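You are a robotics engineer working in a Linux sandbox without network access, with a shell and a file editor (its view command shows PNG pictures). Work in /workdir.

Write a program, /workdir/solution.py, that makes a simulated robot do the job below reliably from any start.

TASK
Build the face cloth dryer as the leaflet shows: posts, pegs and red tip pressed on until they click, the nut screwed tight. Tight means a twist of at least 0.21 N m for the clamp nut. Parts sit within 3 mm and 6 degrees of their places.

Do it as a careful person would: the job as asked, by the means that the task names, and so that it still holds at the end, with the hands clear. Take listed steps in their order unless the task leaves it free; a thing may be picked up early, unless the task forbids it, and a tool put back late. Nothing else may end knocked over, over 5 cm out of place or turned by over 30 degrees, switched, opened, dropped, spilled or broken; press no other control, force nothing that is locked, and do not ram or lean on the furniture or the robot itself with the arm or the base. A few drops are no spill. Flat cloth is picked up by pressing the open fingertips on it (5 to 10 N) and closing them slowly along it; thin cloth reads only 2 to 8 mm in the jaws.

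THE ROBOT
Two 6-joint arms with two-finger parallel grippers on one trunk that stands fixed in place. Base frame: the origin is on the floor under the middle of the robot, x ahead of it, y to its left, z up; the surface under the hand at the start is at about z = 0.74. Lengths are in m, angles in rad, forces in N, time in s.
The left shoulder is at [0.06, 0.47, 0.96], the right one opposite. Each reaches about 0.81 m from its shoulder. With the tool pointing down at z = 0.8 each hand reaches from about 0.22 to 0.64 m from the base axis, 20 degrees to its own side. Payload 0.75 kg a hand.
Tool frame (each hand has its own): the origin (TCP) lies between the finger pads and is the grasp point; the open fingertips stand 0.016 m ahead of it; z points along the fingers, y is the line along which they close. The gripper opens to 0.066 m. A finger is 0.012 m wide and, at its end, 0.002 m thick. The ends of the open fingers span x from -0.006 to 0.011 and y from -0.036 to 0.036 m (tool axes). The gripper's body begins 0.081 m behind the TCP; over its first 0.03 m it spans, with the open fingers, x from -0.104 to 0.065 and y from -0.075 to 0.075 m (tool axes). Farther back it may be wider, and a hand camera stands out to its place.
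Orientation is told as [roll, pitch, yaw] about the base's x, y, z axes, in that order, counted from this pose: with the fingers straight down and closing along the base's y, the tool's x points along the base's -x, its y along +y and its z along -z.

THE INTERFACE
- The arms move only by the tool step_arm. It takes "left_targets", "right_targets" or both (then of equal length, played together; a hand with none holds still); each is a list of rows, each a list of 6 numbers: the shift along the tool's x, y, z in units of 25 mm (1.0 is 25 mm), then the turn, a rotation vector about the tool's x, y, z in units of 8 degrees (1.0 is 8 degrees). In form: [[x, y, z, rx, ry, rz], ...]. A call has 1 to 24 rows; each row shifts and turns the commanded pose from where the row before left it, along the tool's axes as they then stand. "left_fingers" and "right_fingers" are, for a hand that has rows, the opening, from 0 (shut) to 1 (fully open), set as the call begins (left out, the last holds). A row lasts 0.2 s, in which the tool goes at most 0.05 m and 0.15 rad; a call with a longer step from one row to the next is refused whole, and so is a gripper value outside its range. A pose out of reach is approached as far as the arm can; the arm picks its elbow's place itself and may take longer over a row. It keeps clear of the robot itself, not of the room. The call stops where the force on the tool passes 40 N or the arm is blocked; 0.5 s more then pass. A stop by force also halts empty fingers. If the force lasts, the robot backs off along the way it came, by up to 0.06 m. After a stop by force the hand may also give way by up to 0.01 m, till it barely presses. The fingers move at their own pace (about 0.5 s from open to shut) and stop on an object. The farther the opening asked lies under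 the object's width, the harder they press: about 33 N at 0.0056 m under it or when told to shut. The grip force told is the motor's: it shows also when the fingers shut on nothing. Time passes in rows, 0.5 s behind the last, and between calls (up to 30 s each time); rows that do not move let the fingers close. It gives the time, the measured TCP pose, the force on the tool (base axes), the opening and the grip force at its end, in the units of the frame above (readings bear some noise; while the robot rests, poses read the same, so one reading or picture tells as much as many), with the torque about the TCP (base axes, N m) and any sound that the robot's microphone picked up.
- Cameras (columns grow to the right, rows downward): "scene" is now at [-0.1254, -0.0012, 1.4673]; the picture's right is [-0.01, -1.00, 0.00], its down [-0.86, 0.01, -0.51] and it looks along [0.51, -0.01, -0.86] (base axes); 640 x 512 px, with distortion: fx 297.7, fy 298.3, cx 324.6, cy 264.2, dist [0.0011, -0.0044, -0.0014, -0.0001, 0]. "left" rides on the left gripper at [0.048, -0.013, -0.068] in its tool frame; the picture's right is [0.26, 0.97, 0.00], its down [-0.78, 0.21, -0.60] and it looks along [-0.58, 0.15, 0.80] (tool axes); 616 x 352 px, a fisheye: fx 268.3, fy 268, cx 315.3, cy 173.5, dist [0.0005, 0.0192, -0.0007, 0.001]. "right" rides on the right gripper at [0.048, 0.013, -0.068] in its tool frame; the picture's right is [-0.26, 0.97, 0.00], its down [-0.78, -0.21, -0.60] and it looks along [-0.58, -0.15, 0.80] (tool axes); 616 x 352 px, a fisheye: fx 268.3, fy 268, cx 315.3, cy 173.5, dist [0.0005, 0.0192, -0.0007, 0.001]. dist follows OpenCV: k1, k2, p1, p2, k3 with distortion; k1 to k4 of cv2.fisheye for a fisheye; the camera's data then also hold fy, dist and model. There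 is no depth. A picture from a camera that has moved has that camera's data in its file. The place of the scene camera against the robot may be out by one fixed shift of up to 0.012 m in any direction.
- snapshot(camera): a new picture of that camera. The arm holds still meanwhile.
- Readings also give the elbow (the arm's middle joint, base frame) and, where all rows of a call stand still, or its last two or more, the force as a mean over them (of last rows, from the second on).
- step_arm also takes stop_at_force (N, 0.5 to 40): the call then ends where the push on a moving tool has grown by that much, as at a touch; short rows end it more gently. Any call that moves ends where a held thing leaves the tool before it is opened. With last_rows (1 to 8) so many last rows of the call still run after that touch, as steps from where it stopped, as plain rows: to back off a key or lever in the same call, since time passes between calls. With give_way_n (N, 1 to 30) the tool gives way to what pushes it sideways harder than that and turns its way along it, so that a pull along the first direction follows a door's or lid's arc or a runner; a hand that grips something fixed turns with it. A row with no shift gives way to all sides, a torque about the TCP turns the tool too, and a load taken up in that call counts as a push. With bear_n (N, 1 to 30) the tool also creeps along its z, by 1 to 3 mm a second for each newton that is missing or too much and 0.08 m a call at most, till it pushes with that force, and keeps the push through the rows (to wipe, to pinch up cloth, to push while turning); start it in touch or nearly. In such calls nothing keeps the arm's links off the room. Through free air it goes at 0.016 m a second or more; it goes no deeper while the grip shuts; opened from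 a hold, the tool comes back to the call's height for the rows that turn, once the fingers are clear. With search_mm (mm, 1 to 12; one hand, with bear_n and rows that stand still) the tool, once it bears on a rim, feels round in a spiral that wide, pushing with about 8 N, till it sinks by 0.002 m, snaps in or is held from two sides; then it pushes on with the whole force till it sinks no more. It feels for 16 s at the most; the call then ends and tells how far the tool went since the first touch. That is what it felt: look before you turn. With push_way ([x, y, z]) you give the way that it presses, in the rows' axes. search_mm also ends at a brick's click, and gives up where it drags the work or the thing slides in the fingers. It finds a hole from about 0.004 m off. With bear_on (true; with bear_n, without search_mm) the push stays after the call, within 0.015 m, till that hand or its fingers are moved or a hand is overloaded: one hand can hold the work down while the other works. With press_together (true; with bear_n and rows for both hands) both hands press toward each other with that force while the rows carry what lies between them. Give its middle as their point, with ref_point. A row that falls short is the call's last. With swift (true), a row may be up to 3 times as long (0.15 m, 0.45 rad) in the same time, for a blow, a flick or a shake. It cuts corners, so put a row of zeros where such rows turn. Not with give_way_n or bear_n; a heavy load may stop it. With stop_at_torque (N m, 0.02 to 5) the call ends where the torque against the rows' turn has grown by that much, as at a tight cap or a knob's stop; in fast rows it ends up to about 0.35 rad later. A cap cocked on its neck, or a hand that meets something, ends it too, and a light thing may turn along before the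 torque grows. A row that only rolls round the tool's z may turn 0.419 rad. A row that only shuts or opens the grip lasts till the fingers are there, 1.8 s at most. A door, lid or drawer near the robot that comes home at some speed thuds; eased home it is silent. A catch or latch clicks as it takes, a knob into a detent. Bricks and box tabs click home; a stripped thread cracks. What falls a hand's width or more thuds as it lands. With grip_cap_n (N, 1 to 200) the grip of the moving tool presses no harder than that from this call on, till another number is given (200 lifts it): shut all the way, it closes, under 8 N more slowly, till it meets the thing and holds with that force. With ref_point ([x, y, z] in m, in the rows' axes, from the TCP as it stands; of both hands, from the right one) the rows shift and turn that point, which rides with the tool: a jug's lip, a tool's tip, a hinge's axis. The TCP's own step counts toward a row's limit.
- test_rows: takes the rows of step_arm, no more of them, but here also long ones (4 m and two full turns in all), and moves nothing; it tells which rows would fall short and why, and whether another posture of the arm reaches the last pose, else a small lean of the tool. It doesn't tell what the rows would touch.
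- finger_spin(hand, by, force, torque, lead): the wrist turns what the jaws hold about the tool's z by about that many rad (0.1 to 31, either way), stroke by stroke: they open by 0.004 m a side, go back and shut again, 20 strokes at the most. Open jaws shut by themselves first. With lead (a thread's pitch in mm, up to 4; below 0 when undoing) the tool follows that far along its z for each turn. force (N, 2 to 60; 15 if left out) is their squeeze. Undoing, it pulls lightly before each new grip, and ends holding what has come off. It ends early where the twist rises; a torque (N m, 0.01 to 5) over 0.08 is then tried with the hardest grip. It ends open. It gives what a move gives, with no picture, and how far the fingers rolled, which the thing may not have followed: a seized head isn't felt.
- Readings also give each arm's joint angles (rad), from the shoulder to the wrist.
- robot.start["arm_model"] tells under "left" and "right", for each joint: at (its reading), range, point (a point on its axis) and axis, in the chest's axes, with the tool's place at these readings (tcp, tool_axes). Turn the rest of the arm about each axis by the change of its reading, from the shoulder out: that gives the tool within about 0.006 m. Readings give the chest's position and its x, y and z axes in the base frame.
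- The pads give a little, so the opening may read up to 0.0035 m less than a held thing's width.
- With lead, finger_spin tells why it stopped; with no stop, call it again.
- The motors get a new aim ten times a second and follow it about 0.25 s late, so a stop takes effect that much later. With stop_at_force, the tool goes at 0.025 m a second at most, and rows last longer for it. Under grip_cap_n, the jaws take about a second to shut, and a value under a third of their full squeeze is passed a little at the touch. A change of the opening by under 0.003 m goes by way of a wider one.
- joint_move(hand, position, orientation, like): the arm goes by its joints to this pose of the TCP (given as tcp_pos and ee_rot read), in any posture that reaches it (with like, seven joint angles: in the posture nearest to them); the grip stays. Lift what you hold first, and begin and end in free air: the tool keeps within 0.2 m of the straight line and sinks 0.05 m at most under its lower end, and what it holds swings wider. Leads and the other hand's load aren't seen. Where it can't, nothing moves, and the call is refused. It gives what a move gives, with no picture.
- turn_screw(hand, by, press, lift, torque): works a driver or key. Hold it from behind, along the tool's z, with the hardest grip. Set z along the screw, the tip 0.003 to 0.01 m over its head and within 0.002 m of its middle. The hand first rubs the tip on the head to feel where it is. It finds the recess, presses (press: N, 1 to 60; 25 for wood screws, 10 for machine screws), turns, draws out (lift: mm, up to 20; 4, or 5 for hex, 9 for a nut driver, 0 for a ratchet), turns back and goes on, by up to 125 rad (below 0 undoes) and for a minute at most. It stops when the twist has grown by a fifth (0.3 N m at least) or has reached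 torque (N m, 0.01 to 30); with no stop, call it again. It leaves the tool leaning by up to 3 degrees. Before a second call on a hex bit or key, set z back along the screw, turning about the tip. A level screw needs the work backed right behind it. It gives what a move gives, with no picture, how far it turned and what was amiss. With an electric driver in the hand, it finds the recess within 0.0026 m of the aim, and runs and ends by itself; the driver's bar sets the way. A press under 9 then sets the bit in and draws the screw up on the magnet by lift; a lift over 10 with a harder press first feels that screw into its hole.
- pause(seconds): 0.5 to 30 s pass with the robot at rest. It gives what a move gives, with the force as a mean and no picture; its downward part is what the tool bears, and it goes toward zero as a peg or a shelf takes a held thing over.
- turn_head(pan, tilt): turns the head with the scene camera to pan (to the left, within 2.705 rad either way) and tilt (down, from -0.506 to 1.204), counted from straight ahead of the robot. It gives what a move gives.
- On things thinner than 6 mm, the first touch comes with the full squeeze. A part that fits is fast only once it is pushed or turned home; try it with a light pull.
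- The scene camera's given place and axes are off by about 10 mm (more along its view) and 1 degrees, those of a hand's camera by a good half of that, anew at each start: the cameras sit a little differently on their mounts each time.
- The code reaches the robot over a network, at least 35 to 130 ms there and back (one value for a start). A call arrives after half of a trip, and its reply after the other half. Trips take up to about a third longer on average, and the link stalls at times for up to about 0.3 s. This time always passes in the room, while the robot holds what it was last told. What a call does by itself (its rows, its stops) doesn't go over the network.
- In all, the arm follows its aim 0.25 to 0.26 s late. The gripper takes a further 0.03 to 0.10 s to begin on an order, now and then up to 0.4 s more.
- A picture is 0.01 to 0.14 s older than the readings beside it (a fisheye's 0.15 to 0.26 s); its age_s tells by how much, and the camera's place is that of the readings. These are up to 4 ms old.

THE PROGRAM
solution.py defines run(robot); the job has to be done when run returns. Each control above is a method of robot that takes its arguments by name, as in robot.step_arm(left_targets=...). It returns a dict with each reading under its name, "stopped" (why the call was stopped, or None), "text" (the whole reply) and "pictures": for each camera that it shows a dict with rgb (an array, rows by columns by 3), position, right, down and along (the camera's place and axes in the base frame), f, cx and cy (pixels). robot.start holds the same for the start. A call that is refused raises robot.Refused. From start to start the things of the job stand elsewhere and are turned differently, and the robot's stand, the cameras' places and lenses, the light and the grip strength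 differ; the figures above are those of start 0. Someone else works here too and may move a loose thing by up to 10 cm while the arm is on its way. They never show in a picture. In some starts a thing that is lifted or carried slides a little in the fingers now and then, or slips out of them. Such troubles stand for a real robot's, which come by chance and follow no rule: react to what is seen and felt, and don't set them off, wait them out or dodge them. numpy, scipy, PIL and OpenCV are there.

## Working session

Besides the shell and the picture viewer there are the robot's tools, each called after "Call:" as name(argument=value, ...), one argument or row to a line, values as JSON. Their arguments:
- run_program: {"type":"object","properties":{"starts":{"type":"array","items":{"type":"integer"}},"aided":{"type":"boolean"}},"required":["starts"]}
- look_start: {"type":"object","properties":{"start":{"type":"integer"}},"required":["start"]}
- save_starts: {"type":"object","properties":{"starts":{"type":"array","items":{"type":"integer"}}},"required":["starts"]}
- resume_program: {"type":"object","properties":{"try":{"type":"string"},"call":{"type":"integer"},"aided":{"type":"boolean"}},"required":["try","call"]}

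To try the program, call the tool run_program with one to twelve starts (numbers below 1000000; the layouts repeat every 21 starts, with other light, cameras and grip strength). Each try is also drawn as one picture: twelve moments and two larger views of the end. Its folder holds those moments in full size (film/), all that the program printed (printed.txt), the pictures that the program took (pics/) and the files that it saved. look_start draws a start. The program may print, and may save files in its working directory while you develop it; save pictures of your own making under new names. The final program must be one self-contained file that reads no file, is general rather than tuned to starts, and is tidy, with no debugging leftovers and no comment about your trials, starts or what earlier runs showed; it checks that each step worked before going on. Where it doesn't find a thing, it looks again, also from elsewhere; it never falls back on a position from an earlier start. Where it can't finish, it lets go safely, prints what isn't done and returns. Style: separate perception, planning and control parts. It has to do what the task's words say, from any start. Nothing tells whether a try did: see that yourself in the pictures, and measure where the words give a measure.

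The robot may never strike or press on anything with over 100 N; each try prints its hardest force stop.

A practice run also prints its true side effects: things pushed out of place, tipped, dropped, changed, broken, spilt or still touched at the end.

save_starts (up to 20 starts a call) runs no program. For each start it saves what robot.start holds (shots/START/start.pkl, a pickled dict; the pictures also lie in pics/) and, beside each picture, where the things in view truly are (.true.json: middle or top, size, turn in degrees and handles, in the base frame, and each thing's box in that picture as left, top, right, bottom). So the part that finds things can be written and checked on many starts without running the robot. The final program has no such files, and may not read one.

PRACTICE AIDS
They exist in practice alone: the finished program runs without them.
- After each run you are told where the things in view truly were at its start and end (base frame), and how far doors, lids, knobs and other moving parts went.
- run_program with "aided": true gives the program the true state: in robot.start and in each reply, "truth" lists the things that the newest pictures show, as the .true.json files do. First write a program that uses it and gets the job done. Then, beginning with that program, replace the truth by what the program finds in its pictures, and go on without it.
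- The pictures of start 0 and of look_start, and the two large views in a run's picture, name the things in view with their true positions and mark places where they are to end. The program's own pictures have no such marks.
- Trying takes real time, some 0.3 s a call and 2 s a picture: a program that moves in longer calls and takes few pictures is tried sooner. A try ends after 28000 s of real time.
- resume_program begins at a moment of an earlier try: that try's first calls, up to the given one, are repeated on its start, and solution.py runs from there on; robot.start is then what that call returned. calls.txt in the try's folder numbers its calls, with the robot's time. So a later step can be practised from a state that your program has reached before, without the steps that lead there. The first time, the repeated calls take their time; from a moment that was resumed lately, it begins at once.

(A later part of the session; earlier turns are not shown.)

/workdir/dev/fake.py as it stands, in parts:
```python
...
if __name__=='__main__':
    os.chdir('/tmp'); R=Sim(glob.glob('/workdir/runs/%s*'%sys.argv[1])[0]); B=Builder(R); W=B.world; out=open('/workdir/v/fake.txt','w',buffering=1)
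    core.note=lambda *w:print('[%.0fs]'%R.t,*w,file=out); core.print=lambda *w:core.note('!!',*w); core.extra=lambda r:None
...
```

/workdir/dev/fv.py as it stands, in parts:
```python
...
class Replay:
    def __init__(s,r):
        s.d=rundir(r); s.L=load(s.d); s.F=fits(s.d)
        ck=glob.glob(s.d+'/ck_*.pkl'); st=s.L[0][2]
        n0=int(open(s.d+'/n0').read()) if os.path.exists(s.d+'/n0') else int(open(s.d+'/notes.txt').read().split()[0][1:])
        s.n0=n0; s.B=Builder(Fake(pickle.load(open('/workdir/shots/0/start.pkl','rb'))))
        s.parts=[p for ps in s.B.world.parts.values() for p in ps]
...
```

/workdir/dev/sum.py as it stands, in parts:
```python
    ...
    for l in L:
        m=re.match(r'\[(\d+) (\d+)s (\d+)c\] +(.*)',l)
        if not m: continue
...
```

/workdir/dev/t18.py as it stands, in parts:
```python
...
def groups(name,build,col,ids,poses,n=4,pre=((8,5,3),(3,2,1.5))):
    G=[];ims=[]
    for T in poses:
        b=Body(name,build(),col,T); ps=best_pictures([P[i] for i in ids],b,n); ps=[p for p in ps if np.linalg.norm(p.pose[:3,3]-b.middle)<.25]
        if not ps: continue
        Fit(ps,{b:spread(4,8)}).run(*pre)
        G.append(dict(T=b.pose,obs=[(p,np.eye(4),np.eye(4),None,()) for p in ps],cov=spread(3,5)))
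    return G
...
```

```bash
cd /workdir/dev; cat > jn.py <<'E'
"""jn.py RUN [name...]: one line per insertion attempt"""
import sys,glob,re
names=sys.argv[2:]
for d in sorted(glob.glob('/workdir/runs/%s*'%sys.argv[1])):
    print(d.split('/')[-1]); cur=''; line=''
    def flush():
        global line
        if line and (not names or any(n in cur for n in names)): print(' ',line)
        line=''
    for l in open(d+'/notes.txt'):
        m=re.match(r'\[(\d+) (\d+)s (\d+)c\] +(.*)',l)
        if not m: continue
        n,t,c,w=m.groups(); nums=lambda s:[float(x) for x in re.findall(r'-?\d+\.?\d*',s[s.rindex('['):])]
        if w.startswith('grip '): cur=re.match(r'grip (.*) (left|right)',w).group(1)
        elif w.startswith('joint'): J=re.findall(r'\[([^]]*)\]',w); sh=' '.join(x[1:] for x in J[0].split())
        elif w.startswith('hover'): flush(); v=nums(w); line='%s %s (%s) H%.1f,%.1f,%.1f'%(n,cur[:7],sh,*v[:3])
        elif w.startswith('touch'): v=nums(w); line+=' T%.1f,%.1f,%.1f'%tuple(v[:3])
        elif w.startswith('push'): v=nums(w); line+=' |%s: %.1f,%.1f,%.1f'%(w.split()[1],*v[:3])
        elif 'snap' in w: line+=' SNAP'
        elif 'thud' in w: line+=' THUD'
        elif w.startswith('RESULT'): v=nums(w); line+=' => %s %.1f,%.1f,%.1f'%('True' in w,*v[:3]); flush()
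        elif w.startswith('!!'): line+=' !!'+w[17:50]; flush()
    flush()
E
python jn.py 025_start2 | cut -c1-210; python jn.py 025_start5 | cut -c1-210 | head -40
```

```text
025_start2
   !!the foot could not be brought to 
   !!the foot could not be brought to 
   !!the foot could not be brought to 
   !!the foot could not be brought to 
   !!the foot could not be brought to 
   !!the foot could not be brought to 
  964 dish (.71 .73) H0.1,-0.9,28.1 T0.3,0.4,23.5 |4: 0.6,0.5,18.4 |4: -0.3,0.4,10.5 |4: -0.6,0.4,1.1 |8: -0.3,0.8,-0.7 => True 0.5,0.1,-0.2
  994 short p (.73 .86) H0.2,0.6,26.3 T0.0,0.5,22.4 |4: -0.7,3.9,11.0 SNAP |4: -0.8,2.2,2.0 => True 0.6,-1.2,1.3
  1025 coupler (.72 .93) H0.8,0.7,19.3 T-0.3,-0.3,15.0 |4: -1.3,-0.6,9.0 SNAP |4: -0.7,-0.1,-0.2 => True -0.8,-0.3,-0.5
  1056 threade (.77 .82) H-0.4,-0.7,20.6 T-0.4,2.8,17.9 |4: -0.1,1.6,16.7 |9: -0.7,-0.5,15.7
  1065 threade (.76 .91) H-0.2,0.1,20.6 T0.2,0.7,16.3 |4: -0.9,-2.3,7.5 SNAP |4: -0.8,0.1,-1.1 => True -0.0,0.1,0.5
  1101 hub (.7 .89) H0.7,0.1,38.3 T-0.5,-1.0,33.7 |4: -0.6,-1.0,33.1 |9: 4.3,2.4,12.8 |4: 2.4,0.7,-0.8 |8: 1.8,0.5,-0.9 => True -1.1,-0.8,-0.3
   !!the arm is not where it was seen
025_start5
   !!the dish slipped out of the left 
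  158 dish (.69 .73) H-1.4,-0.7,29.3 T-0.4,-0.3,24.2 |4: -2.0,-0.4,23.9 |9: -0.9,-0.5,20.9
  168 dish (.71 .69) H0.2,-0.6,28.7 T-0.9,1.2,22.6 |4: 1.1,2.4,17.8 |4: -0.2,2.5,10.8 |4: -1.0,2.4,3.5 |4: -1.0,2.5,0.0 |8: -1.0,2.2,-2.2 => True -0.2,-0.3,-0.6
  200 short p (.71 .87) H-0.3,0.1,24.7 T-0.8,-2.4,23.2 |4: 0.5,-0.0,15.4 |4: 0.3,0.6,3.1 SNAP |4: -0.1,-0.3,0.8 => True -0.4,-0.1,0.9
  234 coupler (.63 .8) H-0.2,0.1,19.9 T1.2,0.3,15.7 |4: 1.4,1.5,14.2 |9: 1.2,1.6,13.3
  242 coupler (.63 .78) H-0.1,0.4,19.3 T1.6,0.4,15.6 |4: 0.1,1.2,14.5 |9: 0.9,1.3,13.7
  250 coupler (.67 .78) H-0.0,0.3,19.2 T0.5,0.0,15.5 |4: 0.7,0.6,14.3 |9: 0.9,0.8,13.3
  259 coupler (.66 .71) H-0.1,-0.0,20.8 T1.9,0.5,19.9 |4: -0.3,-0.6,12.5 SNAP |9: -0.5,-0.3,7.6 |4: 1.9,1.1,5.8 => True 0.1,0.4,-1.0
  292 threade (.78 .82) H0.5,1.2,20.2 T0.1,0.6,15.0 |4: -0.4,-3.5,6.4 SNAP |4: 0.1,-0.2,-0.9 => True -0.1,-0.3,0.8
  325 hub (.67 .89) H0.0,0.2,39.0 T-0.2,-0.6,34.8 |4: -0.7,-1.2,34.6 |9: 0.8,-0.7,34.4
  332 hub (.68 .88) H0.0,-0.2,38.7 T-0.9,-0.8,35.1 |4: -0.2,-0.7,34.8 |9: 0.2,-0.1,34.6
  342 hub (.68 .87) H-1.6,-1.2,38.3 T0.3,-0.2,35.3 |4: 0.1,1.4,26.5 |4: -0.1,1.7,14.1 |4: -0.5,1.6,1.5 |8: -0.2,1.2,1.0 => True -0.1,0.4,0.2
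  380 arm (.66 .69) H0.2,-0.6,19.5 T-0.8,-0.6,16.1 |4: 0.5,-1.8,15.2 |9: 1.5,-2.0,14.9
  389 arm (.86 .78) H-0.6,0.3,20.2 T-0.7,-0.2,16.8 |4: 0.2,-0.6,16.7 |9: 1.0,-0.7,16.2
  395 arm (.81 .77) H0.2,0.1,20.1 T0.2,-0.0,17.8 |4: 0.8,-0.7,17.3 |9: 1.4,-1.3,17.1
  402 arm (.88 .7) H0.0,-0.4,20.0 T0.5,-0.4,16.3 |4: 1.0,-0.5,16.0 |9: 2.1,-1.0,15.3
  409 arm (.88 .72) H0.3,0.4,19.0 T0.2,0.2,16.4 |4: 0.7,-0.7,16.1 |9: 1.7,-1.0,15.6
  418 arm (.83 .77) H0.5,0.2,19.1 T-0.9,-0.3,16.1 |4: 0.8,-1.0,15.0 |9: 2.3,-2.5,14.5 !!the arm does not go in
   !!the fingers missed the arm
  484 arm (.64 .64) H-0.3,0.2,18.7 T0.3,0.5,15.4 |4: 0.5,-1.6,8.1 |4: 1.4,-1.0,-0.3 |8: 1.2,-1.2,-0.7 => True 0.9,0.5,1.3
  532 arm (.75 .79) H-0.2,-0.1,20.5 T0.1,-0.3,15.0 |4: -0.0,-1.5,6.0 |4: 0.3,-1.0,-0.7 |8: 0.2,-1.3,-1.1 => True 1.0,0.3,0.5
  572 cover (.63 .84) H1.4,0.3,29.9 T-0.4,0.5,24.9 |4: 0.1,0.3,15.7 |4: 1.5,0.8,1.3 |8: 0.2,0.3,-0.4 => True 1.3,-0.2,3.4
   |4: 0.5,0.5,2.0 |8: 0.9,0.4,1.8 => True 0.2,0.3,2.8
   |4: -0.3,1.1,2.3 |8: -0.2,0.8,2.0 => True -0.1,0.2,3.8
   !!the cover slipped out of the left
   !!no cover is to be found
   !!no cover is to be found
   !!no cover is to be found
   !!no cover is to be found
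   !!no cover is to be found
   !!no cover is to be found
```

```bash
cd /workdir/dev; python jn.py 025_start4 hub arm cover nut | cut -c1-180; python jn.py 025_start6 | cut -c1-130 | head -26; cat fv.py | head -50
```

```text
025_start4
  339 hub (.75 .82) H-0.4,0.2,37.4 T-0.1,0.4,29.3 |4: 0.1,0.2,23.0 |4: 0.2,0.2,8.0 |4: -0.3,-0.2,1.2 |8: -0.2,-0.2,1.1 => True 0.1,0.3,0.1
  374 arm (.75 .7) H-0.1,0.1,20.3 T0.2,0.3,15.8 |4: 1.0,-0.0,14.6 |9: 1.2,0.8,12.8
  382 arm (.7 .65) H-0.5,-0.3,20.2 T-0.4,-0.3,15.1 |4: 1.0,0.1,14.4 |9: 2.2,0.4,12.2
  389 arm (.73 .73) H0.0,0.1,18.2 T0.4,0.1,14.9 |4: 1.8,-0.3,14.2 |9: 2.2,0.0,12.5
  398 arm (.73 .74) H0.1,-0.1,18.9 T-0.1,0.0,17.0 |4: 0.8,0.2,14.6 |9: 1.4,0.5,13.1
  406 arm (.67 .72) H0.5,0.5,19.6 T0.4,0.3,15.8 |4: 1.0,0.4,14.6 |9: 2.2,0.3,13.1
  414 arm (.71 .73) H-0.1,0.1,19.2 T-0.2,0.3,15.5 |4: 1.5,-0.4,14.8 |9: 2.6,0.1,12.5 !!the arm does not go in
  429 arm (.75 .81) H0.0,-0.4,20.0 T0.8,-0.4,15.4 |4: 1.8,0.1,14.5 |9: 2.7,1.0,11.6 |4: 3.1,1.3,11.9 |8: 4.3,1.4,7.7 |8: 5.4,3.1,4.7 |8: 6.4,2.9,3.0 |13: 6.4,3.5,-0.8 => True 0.9,0
   |4: 1.1,0.3,-0.6 |8: 1.6,0.1,-1.6 => True 0.8,0.2,0.7
  478 arm (.63 .84) H-0.2,0.4,18.6 T1.1,-0.2,14.8 |4: 1.3,-0.3,5.3 |4: 1.0,0.7,-1.4 |8: 1.7,1.4,-2.3 => True 0.4,0.0,0.6
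  511 cover (.71 .72) H0.3,0.5,30.8 T0.5,0.4,30.8 |4: 0.3,0.5,30.7 |9: -0.8,0.7,30.5
  518 cover (.66 .7) H-0.1,-0.4,31.1 T0.3,0.1,30.5 |4: -0.9,-0.4,30.5 |9: -1.1,-0.9,30.5
  526 cover (.65 .71) H0.1,-0.3,30.7 T0.3,-0.4,30.6 |4: -0.3,-1.5,30.8 |9: -0.9,-1.5,30.4
  536 cover (.69 .7) H0.2,-0.4,30.9 T0.4,-0.8,30.7 |4: -0.3,-1.3,30.7 |9: -1.3,-1.2,30.1
  546 cover (.67 .7) H-1.4,-0.6,31.1 T-1.0,-0.2,30.8 |4: -1.4,-0.9,30.8 |9: -1.6,-0.6,29.3
  556 cover (.64 .7) H-0.0,0.0,31.1 T-0.3,-0.1,31.0 |4: -0.7,0.4,31.0 |9: -0.1,0.0,30.9 !!the right arm cannot reach there
  575 cover (.72 .77) H-1.3,-0.4,30.8 T-1.3,-0.7,30.7 |4: -1.2,-0.3,30.6 |9: -1.2,0.1,30.5
  585 cover (.68 .75) H1.0,-0.3,28.2 T0.8,-0.5,23.9 |4: 2.1,-0.3,17.5 |4: 1.9,-0.0,3.6 |4: 1.8,-1.3,1.4 |8: 1.5,-0.4,1.5 => True 0.6,-0.4,1.7
  618 nut (.69 .84) H-0.3,0.6,26.6 T0.7,0.3,19.7 |4: 0.4,-0.0,14.7 |4: 0.2,0.7,9.3 |4: 0.5,0.5,9.1 |8: -0.1,-0.2,8.8 !!the nut does not come tight
   !!there is no free way for the righ
   !!there is no free way for the righ
   !!there is no free way for the righ
   !!there is no free way for the righ
   !!there is no free way for the righ
   !!there is no free way for the righ
   !!there is no free way for the righ
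   !!there is no free way for the righ
   !!there is no free way for the righ
   !!there is no free way for the righ
   !!there is no free way for the righ
025_start6
  192 dish (.79 .) H-0.4,-0.0,29.0 T0.3,0.1,22.1 |4: -1.0,0.1,18.1 |4: -1.1,-0.0,8.4 |4: -0.9,0.2,0.2 |8: -0.9,0.3,-0.2 => True -0
  223 short p (.73 .79) H0.4,0.5,26.2 T-0.1,-0.1,22.5 |4: 0.6,0.2,21.6 |9: 0.6,-1.1,21.2
  233 short p (.72 .76) H-0.3,0.4,25.4 T-0.1,0.0,22.2 |4: 0.1,-1.7,21.3 |9: -0.1,-1.0,20.6
  242 short p (.76 .79) H-0.0,0.4,25.9 T-0.3,-0.1,21.7 |4: -0.6,-0.4,21.1 |9: -0.2,-0.6,20.8
  252 short p (.74 .77) H0.1,-0.5,26.2 T0.2,0.8,21.2 |4: 0.1,-0.3,21.2 |9: 0.0,0.8,20.9
  262 short p (.8 .79) H1.2,0.4,25.8 T0.3,-1.7,22.6 |4: 0.3,-0.4,21.3 |9: 0.5,-1.1,20.8
  272 short p (.76 .8) H0.3,0.4,25.5 T0.1,-0.9,22.4 |4: -0.3,-0.1,20.9 |9: -0.2,-0.4,20.4 !!the short post does not go in
  289 short p (.75 .79) H0.0,-0.2,24.8 T-0.0,-0.2,21.3 |4: 0.1,-0.1,18.9 |9: 0.2,2.5,15.2 |4: 0.4,0.8,7.8 |4: 0.4,-0.9,1.8 SNAP |8
  323 coupler (.5 .88) H-0.1,-0.1,20.6 T1.2,0.2,16.5 |4: 1.2,0.8,15.2 |9: 0.1,-0.1,14.9
  331 coupler (.57 .82) H-0.0,-0.3,19.6 T0.9,0.4,15.0 |4: 0.5,0.3,14.8 |9: -0.0,0.1,14.6
  341 coupler (.55 .8) H-0.8,0.1,20.0 T1.3,0.8,16.1 |4: 0.2,0.1,14.8 |9: 0.5,0.4,14.7
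  351 coupler (.57 .85) H-1.2,-0.2,19.6 T1.6,0.8,16.4 |4: 2.0,1.8,14.7 |9: 2.0,2.0,14.4
  361 coupler (.61 .87) H0.4,0.6,19.2 T-0.0,0.1,15.9 |4: 0.4,-0.7,14.8 |9: 0.5,-0.4,14.7
  371 coupler (.6 .84) H0.0,0.2,18.3 T0.4,0.9,15.4 |4: 0.1,-0.3,14.2 |9: 0.0,0.1,13.8 !!the coupler does not go in
  387 coupler (.54 .74) H0.1,0.0,21.1 T1.0,0.9,15.6 |4: -0.5,-0.3,14.2 |9: -0.3,-0.1,14.0
  397 coupler (.58 .78) H-0.6,-0.4,18.4 T0.1,0.1,14.6 |4: -0.1,0.1,14.1 |9: -0.3,-0.2,13.9
  404 coupler (.58 .83) H-0.1,0.6,19.7 T0.2,0.1,14.7 |4: 0.1,0.4,14.3 |9: -0.3,0.3,14.1
  414 coupler (.59 .82) H0.7,0.1,20.1 T0.0,-0.6,15.3 |4: 0.2,0.1,14.5 |9: -0.3,-0.3,14.2
  421 coupler (.64 .81) H0.3,0.3,20.0 T0.0,0.3,14.6 |4: 0.6,0.5,14.3 |9: 0.2,0.4,14.3
  429 coupler (.61 .82) H-0.2,-0.2,19.1 T1.1,0.7,15.9 |4: 0.1,0.5,14.9 |9: 0.1,0.5,14.4 !!the coupler does not go in
  444 coupler (.61 .84) H-1.4,-0.9,18.1 T-0.4,-0.2,15.7 |4: 0.6,0.8,14.3 |9: 0.3,0.5,14.2
  454 coupler (.61 .85) H0.3,0.3,19.3 T-0.3,0.1,15.7 |4: 0.4,0.8,15.2 |9: 0.3,0.8,14.7
  464 coupler (.58 .76) H-0.0,1.0,20.7 T0.2,-0.4,15.9 |4: -0.0,0.3,14.7 |9: -0.3,0.1,14.5
  473 coupler (.57 .8) H-0.1,0.3,19.2 T-0.1,0.2,15.6 |4: 1.5,2.1,14.6 |9: 1.4,2.0,14.4
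  480 coupler (.62 .8) H-0.1,0.1,21.1 T0.8,0.6,15.0 |4: 1.1,1.2,14.6 |9: 1.1,1.2,14.4
"""usage: fv.py RUN n1 n2 ... [z=size] : draws the fits that ended at these call numbers"""
from harness import *
def fits(d):
    f=open(d+'/fits.pkl','rb'); out=[]
    while True:
        try: out.append(pickle.load(f))
        except EOFError: return out
def rundir(r): return glob.glob('/workdir/runs/%s*'%r)[0]
class Replay:
    def __init__(s,r):
        s.d=rundir(r); s.L=load(s.d); s.F=fits(s.d)
        ck=glob.glob(s.d+'/ck_*.pkl'); st=s.L[0][2]
        n0=int(open(s.d+'/n0').read()) if os.path.exists(s.d+'/n0') else int(open(s.d+'/notes.txt').read().split()[0][1:])
        s.n0=n0; s.B=Builder(Fake(pickle.load(open('/workdir/shots/0/start.pkl','rb'))))
        s.parts=[p for ps in s.B.world.parts.values() for p in ps]
    def call(s,n): return s.L[n-s.n0]
    def fit(s,n,when='after'):
        f=next(f for f in s.F if f['n']==n); restore(s.B,f[when]); H=s.B.world.hands; pics=[]
        for h,q,op,jit in f['pics']:
            m=n
            while H[h].name not in s.call(m)[2].get('pictures',{}): m-=1
            p=Picture(s.call(m)[2]['pictures'][H[h].name],H[h].rig,q,op,H[h].other.bodies())
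            if when=='after': p.jitter=jit
            pics.append(p)
        return f,pics,[s.parts[i] for i in f['doubts']]
if __name__=='__main__':
    R=Replay(sys.argv[1]); o=dict(a.split('=') for a in sys.argv[2:] if '=' in a); ims=[];lab=[]
    for n in [int(a) for a in sys.argv[2:] if '=' not in a]:
        f,pics,bodies=R.fit(n,'before' if o.get('redo') else o.get('when','after'))
        if o.get('redo'):
            old=[b.pose for b in bodies]; t=time.time(); r=R.B.scout.measure(pics,dict(zip(bodies,f['doubts'].values())),**f['k'])
            print(n,np.round(f['r'],2),np.round(r,2),*[np.round(offset(b.pose,T)/([MM]*3+[DEG]*3),1) for b,T in zip(bodies,old)],'%.1fs'%(time.time()-t))
        for p in pics:
            box='auto'
            if 'w' in o:
                c=p.project(apply(bodies[0].pose,np.array(eval(o.get('at','[0,0,0]')))*MM)[None])[0].astype(int); w=int(o['w'])//2
                c=np.clip(c,w,p.size-w); box=(c[0]-w,c[1]-w,c[0]+w,c[1]+w)
            if o.get('full'): box=None
            ims.append(draw(p,[] if o.get('raw') else bodies,float(o.get('z',400)),box,gamma=float(o.get('g',.7)),others=R.B.world.things())); lab.append(n)
    mosaic(ims,int(o.get('c',4)),'/workdir/v/a.png',lab)
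```

```bash
cd /workdir/dev; cat > t71.py <<'E'
from fv import *
def yaws(run,ns):
    R=Replay(run)
    for f in R.F:
        if ns[0]<=f['n']<=ns[1]:
            print(f['n'],*['%s %s yaw %.1f tilt %.1f |'%(f['after']['parts'][i][0],np.round(f['after']['parts'][i][1][:3,3]*1e3,1),np.degrees(np.arctan2(*f['after']['parts'][i][1][1::-1,0]))%60,np.degrees(np.arccos(f['after']['parts'][i][1][2,2]))) for i in f['doubts']],np.round(f['r'],2))
if __name__=='__main__': yaws(sys.argv[1],[int(x) for x in sys.argv[2:]])
E
python t71.py 025_start6 150 345 | cut -c1-170; python t71.py 025_start6 990 1020 | cut -c1-170; grep -E "^\[(2[23][0-9]|32[0-9]) .*joint" ../runs/025_start6/notes.txt | cut -d' ' -f1
```

```text
150 foot [353.3  97.9 740.7] yaw 5.7 tilt 0.4 | [0.81]
162 foot [353.4  97.9 740.6] yaw 2.5 tilt 0.4 | [0.76]
165 foot [353.3  97.9 740.6] yaw 2.2 tilt 0.2 | [0.71]
176 foot [353.3  97.6 740.8] yaw 15.5 tilt 0.1 | [0.74]
180 dish [597.1 418.9 746.1] yaw 55.6 tilt 0.6 | [0.98]
189 dish [351.3  98.  796.6] yaw 0.3 tilt 0.0 | foot [353.3  97.6 740.8] yaw 15.5 tilt 0.1 | [0.78 0.  ]
191 dish [353.2  97.9 786.3] yaw 0.5 tilt 0.2 | foot [353.3  97.6 740.8] yaw 15.5 tilt 0.1 | [0.79 0.  ]
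201 dish [352.9  98.4 752.7] yaw 59.8 tilt 0.3 | foot [353.3  97.7 740.8] yaw 17.0 tilt 0.4 | [0.87 0.81]
206 short post [424.7 426.2 748. ] yaw 29.5 tilt 0.5 | [0.8]
219 short post [351.2  96.5 796.2] yaw 16.9 tilt 0.4 | foot [352.8  97.8 739.9] yaw 19.9 tilt 0.3 | [0.77 0.82]
222 short post [352.4  99.4 782.3] yaw 20.0 tilt 0.3 | foot [353.1  97.3 740.1] yaw 19.6 tilt 0.3 | [0.73 0.79]
229 short post [350.2 100.5 782. ] yaw 19.2 tilt 1.8 | foot [353.   97.6 740.6] yaw 18.5 tilt 0.6 | [0.72 0.76]
239 short post [354.2  99.  782.4] yaw 18.6 tilt 1.5 | foot [353.6  98.1 740.7] yaw 19.1 tilt 0.3 | [0.76 0.79]
248 short post [352.7  98.6 781.6] yaw 19.3 tilt 1.2 | foot [353.1  97.5 740.9] yaw 19.6 tilt 0.4 | [0.74 0.77]
258 short post [354.2  96.4 782.5] yaw 19.8 tilt 0.6 | foot [352.9  97.8 740.6] yaw 21.2 tilt 0.4 | [0.8  0.79]
268 short post [353.3  98.  782.4] yaw 21.6 tilt 1.2 | foot [353.   97.5 740.8] yaw 22.1 tilt 0.4 | [0.76 0.8 ]
284 short post [354.2  97.5 798.4] yaw 21.8 tilt 0.1 | foot [352.8  97.6 740.6] yaw 24.3 tilt 0.4 | [0.76 0.82]
287 short post [351.4  99.1 784. ] yaw 24.0 tilt 0.4 | foot [352.8  97.9 740.4] yaw 25.9 tilt 0.4 | [0.75 0.79]
300 short post [353.1  97.9 755.7] yaw 26.6 tilt 0.4 | foot [352.9  97.7 740.6] yaw 26.4 tilt 0.5 | [0.81 0.8 ]
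306 coupler [552.3 310.  746.8] yaw 54.6 tilt 0.4 | [0.8]
318 coupler [353.   98.9 908.7] yaw 25.4 tilt 1.1 | short post [352.4  98.8 753.9] yaw 26.8 tilt 0.6 | [0.65 0.86]
321 coupler [354.6 100.3 894.7] yaw 26.3 tilt 0.6 | short post [353.1  97.9 754. ] yaw 26.7 tilt 0.6 | [0.5  0.88]
329 coupler [353.4  98.1 896.2] yaw 26.4 tilt 2.0 | short post [353.4  97.6 754.7] yaw 26.7 tilt 0.8 | [0.57 0.82]
337 coupler [353.3  99.2 894.5] yaw 27.1 tilt 2.2 | short post [353.3  97.  754.3] yaw 25.5 tilt 0.9 | [0.55 0.8 ]
997 coupler [352.1  98.2 897.6] yaw 25.7 tilt 4.4 | short post [352.5  98.6 755.7] yaw 25.9 tilt 0.3 | [0.58 0.85]
1007 coupler [352.9  98.6 895.2] yaw 24.7 tilt 1.1 | short post [352.7  98.6 755.7] yaw 26.5 tilt 0.2 | [0.64 0.87]
[222
[229
[239
[321
[329
```

```bash
cd /workdir/dev; python fv.py 025_start6 306 321 176 222 z=330 w=90 at=[0,0,30] c=3 g=0.55; cp ../v/a.png ../v/b.png; python fv.py 025_start6 306 321 176 222 z=330 w=90 at=[0,0,30] c=3 raw=1 g=0.55; python - <<'E'
import cv2,numpy as np
a,b=cv2.imread('/workdir/v/a.png'),cv2.imread('/workdir/v/b.png'); cv2.imwrite('/workdir/v/a.png',np.hstack([a,b]))
E
```

```text
(no output)
```

View /workdir/v/a.png

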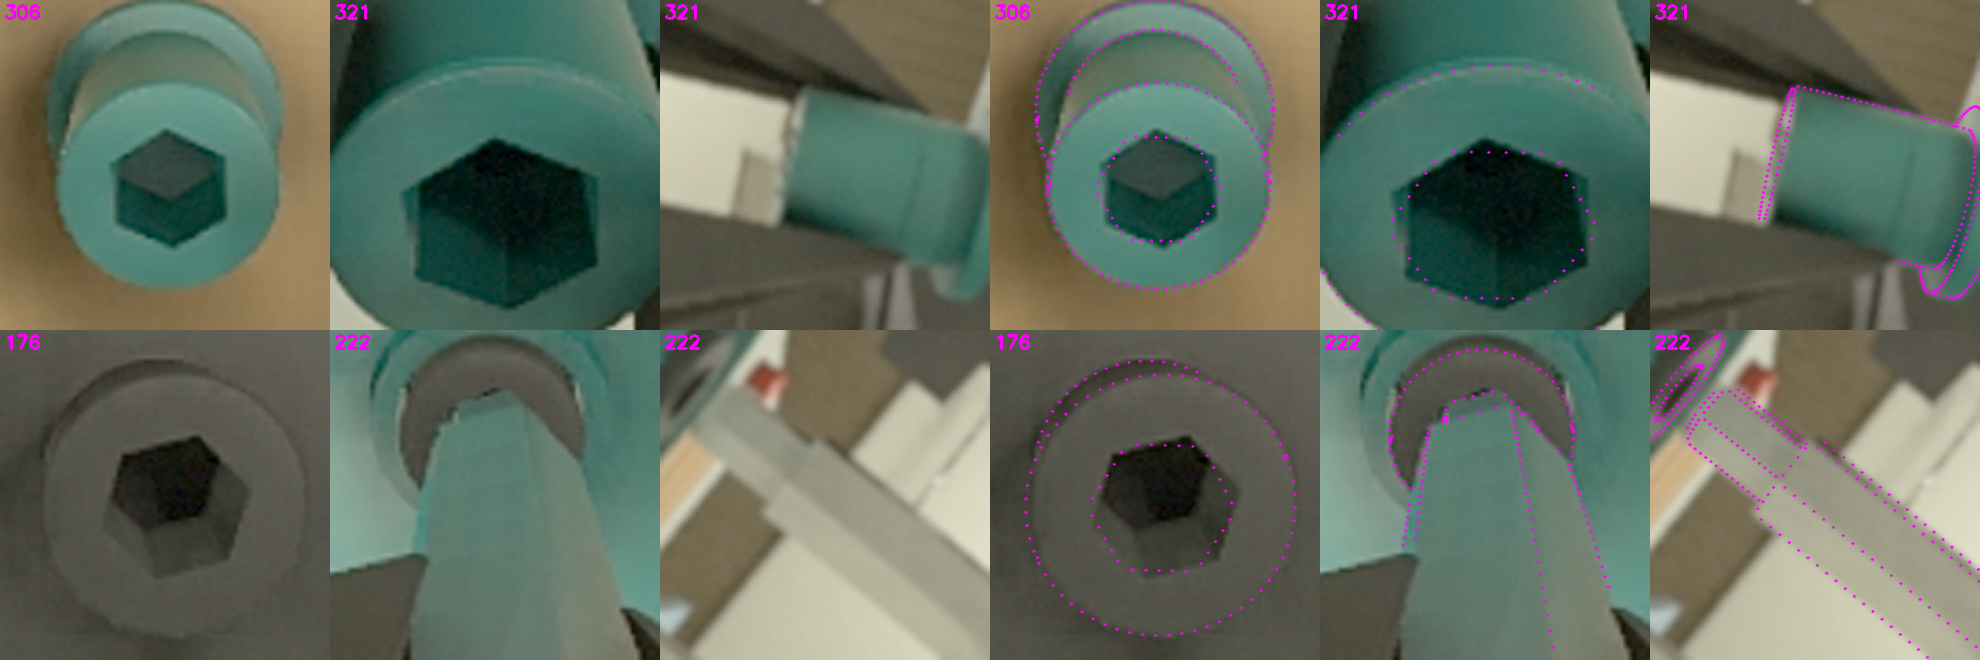

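```bash
cd /workdir; wc -l src/*.py; cat solution.py; cat dev/go.sh; cat dev/harness.py
```

```text
   337 src/a_geometry.py
    72 src/b_kinematics.py
   179 src/c_shapes.py
   445 src/d_vision.py
   291 src/e_search.py
   182 src/f_clearance.py
   162 src/g_parts.py
   378 src/h_planner.py
   314 src/i_control.py
   209 src/j_scout.py
   550 src/k_task.py
  3119 total
import sys; sys.path.insert(0,'/workdir/dev')
from harness import *
def run(robot):
    stages(robot, few=True, limit=1400)
#!/bin/bash
# go.sh RUN TAG UNTIL : dev solution that resumes from a checkpoint; prints the call number
if [ "$1" = "-" ]; then ck=None; else d=$(ls -d /workdir/runs/$1* | head -1); ck="'$d/ck_$2.pkl'"; echo $(basename $d) $(grep "CHECK $2\$" $d/notes.txt | cut -d' ' -f1); fi
u=None; [ -n "$3" ] && u="'$3'"
cat > /workdir/solution.py <<F
import sys; sys.path.insert(0,'/workdir/dev')
from harness import *
def run(robot):
    stages(robot,$ck,$u)
F
"""dev: runs the Builder with logging, checkpoints and resume"""
import sys; sys.path.insert(0,'/workdir/dev')
import os; os.environ['OPENBLAS_NUM_THREADS']='1'
import core, traceback
from core import *
cv2.setNumThreads(1)
class Counter(Log):
    n=0; B=None
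    def __getattr__(s,name):
        f=Log.__getattr__(s,name)
        def g(**k):
            s.n+=1; r=f(**k)
            if s.B: pickle.dump((s.n,[(v.aim,v.aim_known) for v in s.B.servos.values()]),s._a); s._a.flush()
            return r
        return g
def state(B):
    W=B.world; parts=[p for ps in W.parts.values() for p in ps]
    return dict(parts=[(p.name,p.pose,parts.index(p.parent) if p.parent else None,p.seat,p.failures) for p in parts],flags=(W.surveyed,W.foot_placed),bias=[list(B.link.biases[h]) for h in W.hands],
        fix=[b.pose for b in (W.table,W.board,W.rack,W.leaflet)],edge=W.front_edge,
        hands=[(h.rig.nominal_mount,h.rig.chain.shoulder,h.rig.errors,h.rig.white,parts.index(h.load) if h.load else None,h.grip,h.width,B.servos[h].aim,B.servos[h].aim_known,h.joints,h.opening) for h in W.hands])
def restore(B,S):
    W=B.world; parts=[p for ps in W.parts.values() for p in ps]
    for p,(n,T,par,seat,f) in zip(parts,S['parts']): p.pose,p.parent,p.seat,p.failures=T,None if par is None else parts[par],seat,f
    for b,T in zip((W.table,W.board,W.rack,W.leaflet),S['fix']): b.pose=T
    W.set_table(W.table.pose); W.surveyed,W.foot_placed=S.get('flags',(True,True))
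    for h,b in zip(W.hands,S.get('bias',[])): B.link.biases[h]=list(b)
    for h,x in zip(W.hands,S['hands']):
        h.rig.nominal_mount,h.rig.chain.shoulder,h.rig.errors,h.rig.white,l,h.grip,h.width,B.servos[h].aim,B.servos[h].aim_known,h.joints,h.opening=x; h.load=None if l is None else parts[l]
        B.scout.lenses[h].refresh()
class Fake:
    Refused=Exception
    def __init__(s,start): s.start=start
def offline(d,tag):
    S=pickle.load(open(f'{d}/ck_{tag}.pkl','rb')); B=Builder(Fake(S['start'])); restore(B,S); return B
def begin(robot,ck=None):
    robot=Counter(robot); out=open('notes.txt','w',buffering=1)
    core.note=lambda *w:print('[%d %.0fs %.0fc]'%(robot.n,robot.last['time'],time.process_time()),*w,file=out)
    core.print=lambda *w,**k:core.note('!!',*w)
    S=ck and pickle.load(open(ck,'rb'))
    if S: robot.start=S['start']; robot.n=S['n']
    open('n0','w').write(str(robot.n)); B=Builder(robot)
    if S: restore(B,S)
    robot.B=B; robot._a=open('aims.pkl','wb')
    def save(tag): pickle.dump(dict(state(B),start=robot.start,n=robot.n),open(f'ck_{tag}.pkl','wb')); core.note('CHECK',tag)
    B.save=save; fits=open('fits.pkl','wb'); m=B.scout.measure
    def measure(pictures,doubts,**k):
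        before=state(B); r=m(pictures,doubts,**k); parts=[p for ps in B.world.parts.values() for p in ps]
        pickle.dump(dict(n=robot.n,before=before,after=state(B),doubts={parts.index(b):c for b,c in doubts.items()},k=k,pics=[([h.rig for h in B.world.hands].index(p.rig),p.joints_read,p.opening,p.jitter) for p in pictures],r=r),fits); fits.flush(); return r
    B.scout.measure=measure
    return B
class Halt(Exception): pass
def stages(robot,ck=None,until=None,limit=2600,skip=(),few=False):
    """run the job from a checkpoint, saving one after each step"""
    B=begin(robot,ck); W=B.world; step=B.next_step; core.STEPS[:]=[s for s in STEPS if s[0] not in skip]
    if few:
        core.STEPS[5]=('arm','hub',STEPS[5][2][::3]); o=W.open_steps
        W.open_steps=lambda:[(n,q) for n,p in o() for q in [[x for x in p if n!='peg' or x[0].parent]] if q]
    def next_step():
        if B.link.reading['time']>limit: raise Halt('time')
        name='survey' if not W.surveyed else 'foot' if not W.foot_placed else W.open_steps()[0][0] if W.open_steps() else None
        try: r=step()
        except Trouble: B.save('trouble%d'%B.link.robot.n); raise
        if name:
            tag=name.replace(' ','')+(str(sum(p.parent is not None for p in W.parts[name])) if name not in ('survey','foot') else ''); B.save(tag)
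            if tag==until: raise Halt('until')
        return r
    B.next_step=next_step
    try: B.build()
    except Halt as e: core.note('HALT',e)
    except Exception: core.note(traceback.format_exc()); print(traceback.format_exc()[-200:])
    print('open:',[(n,len(p)) for n,p in W.open_steps()][:2])
    return B
```

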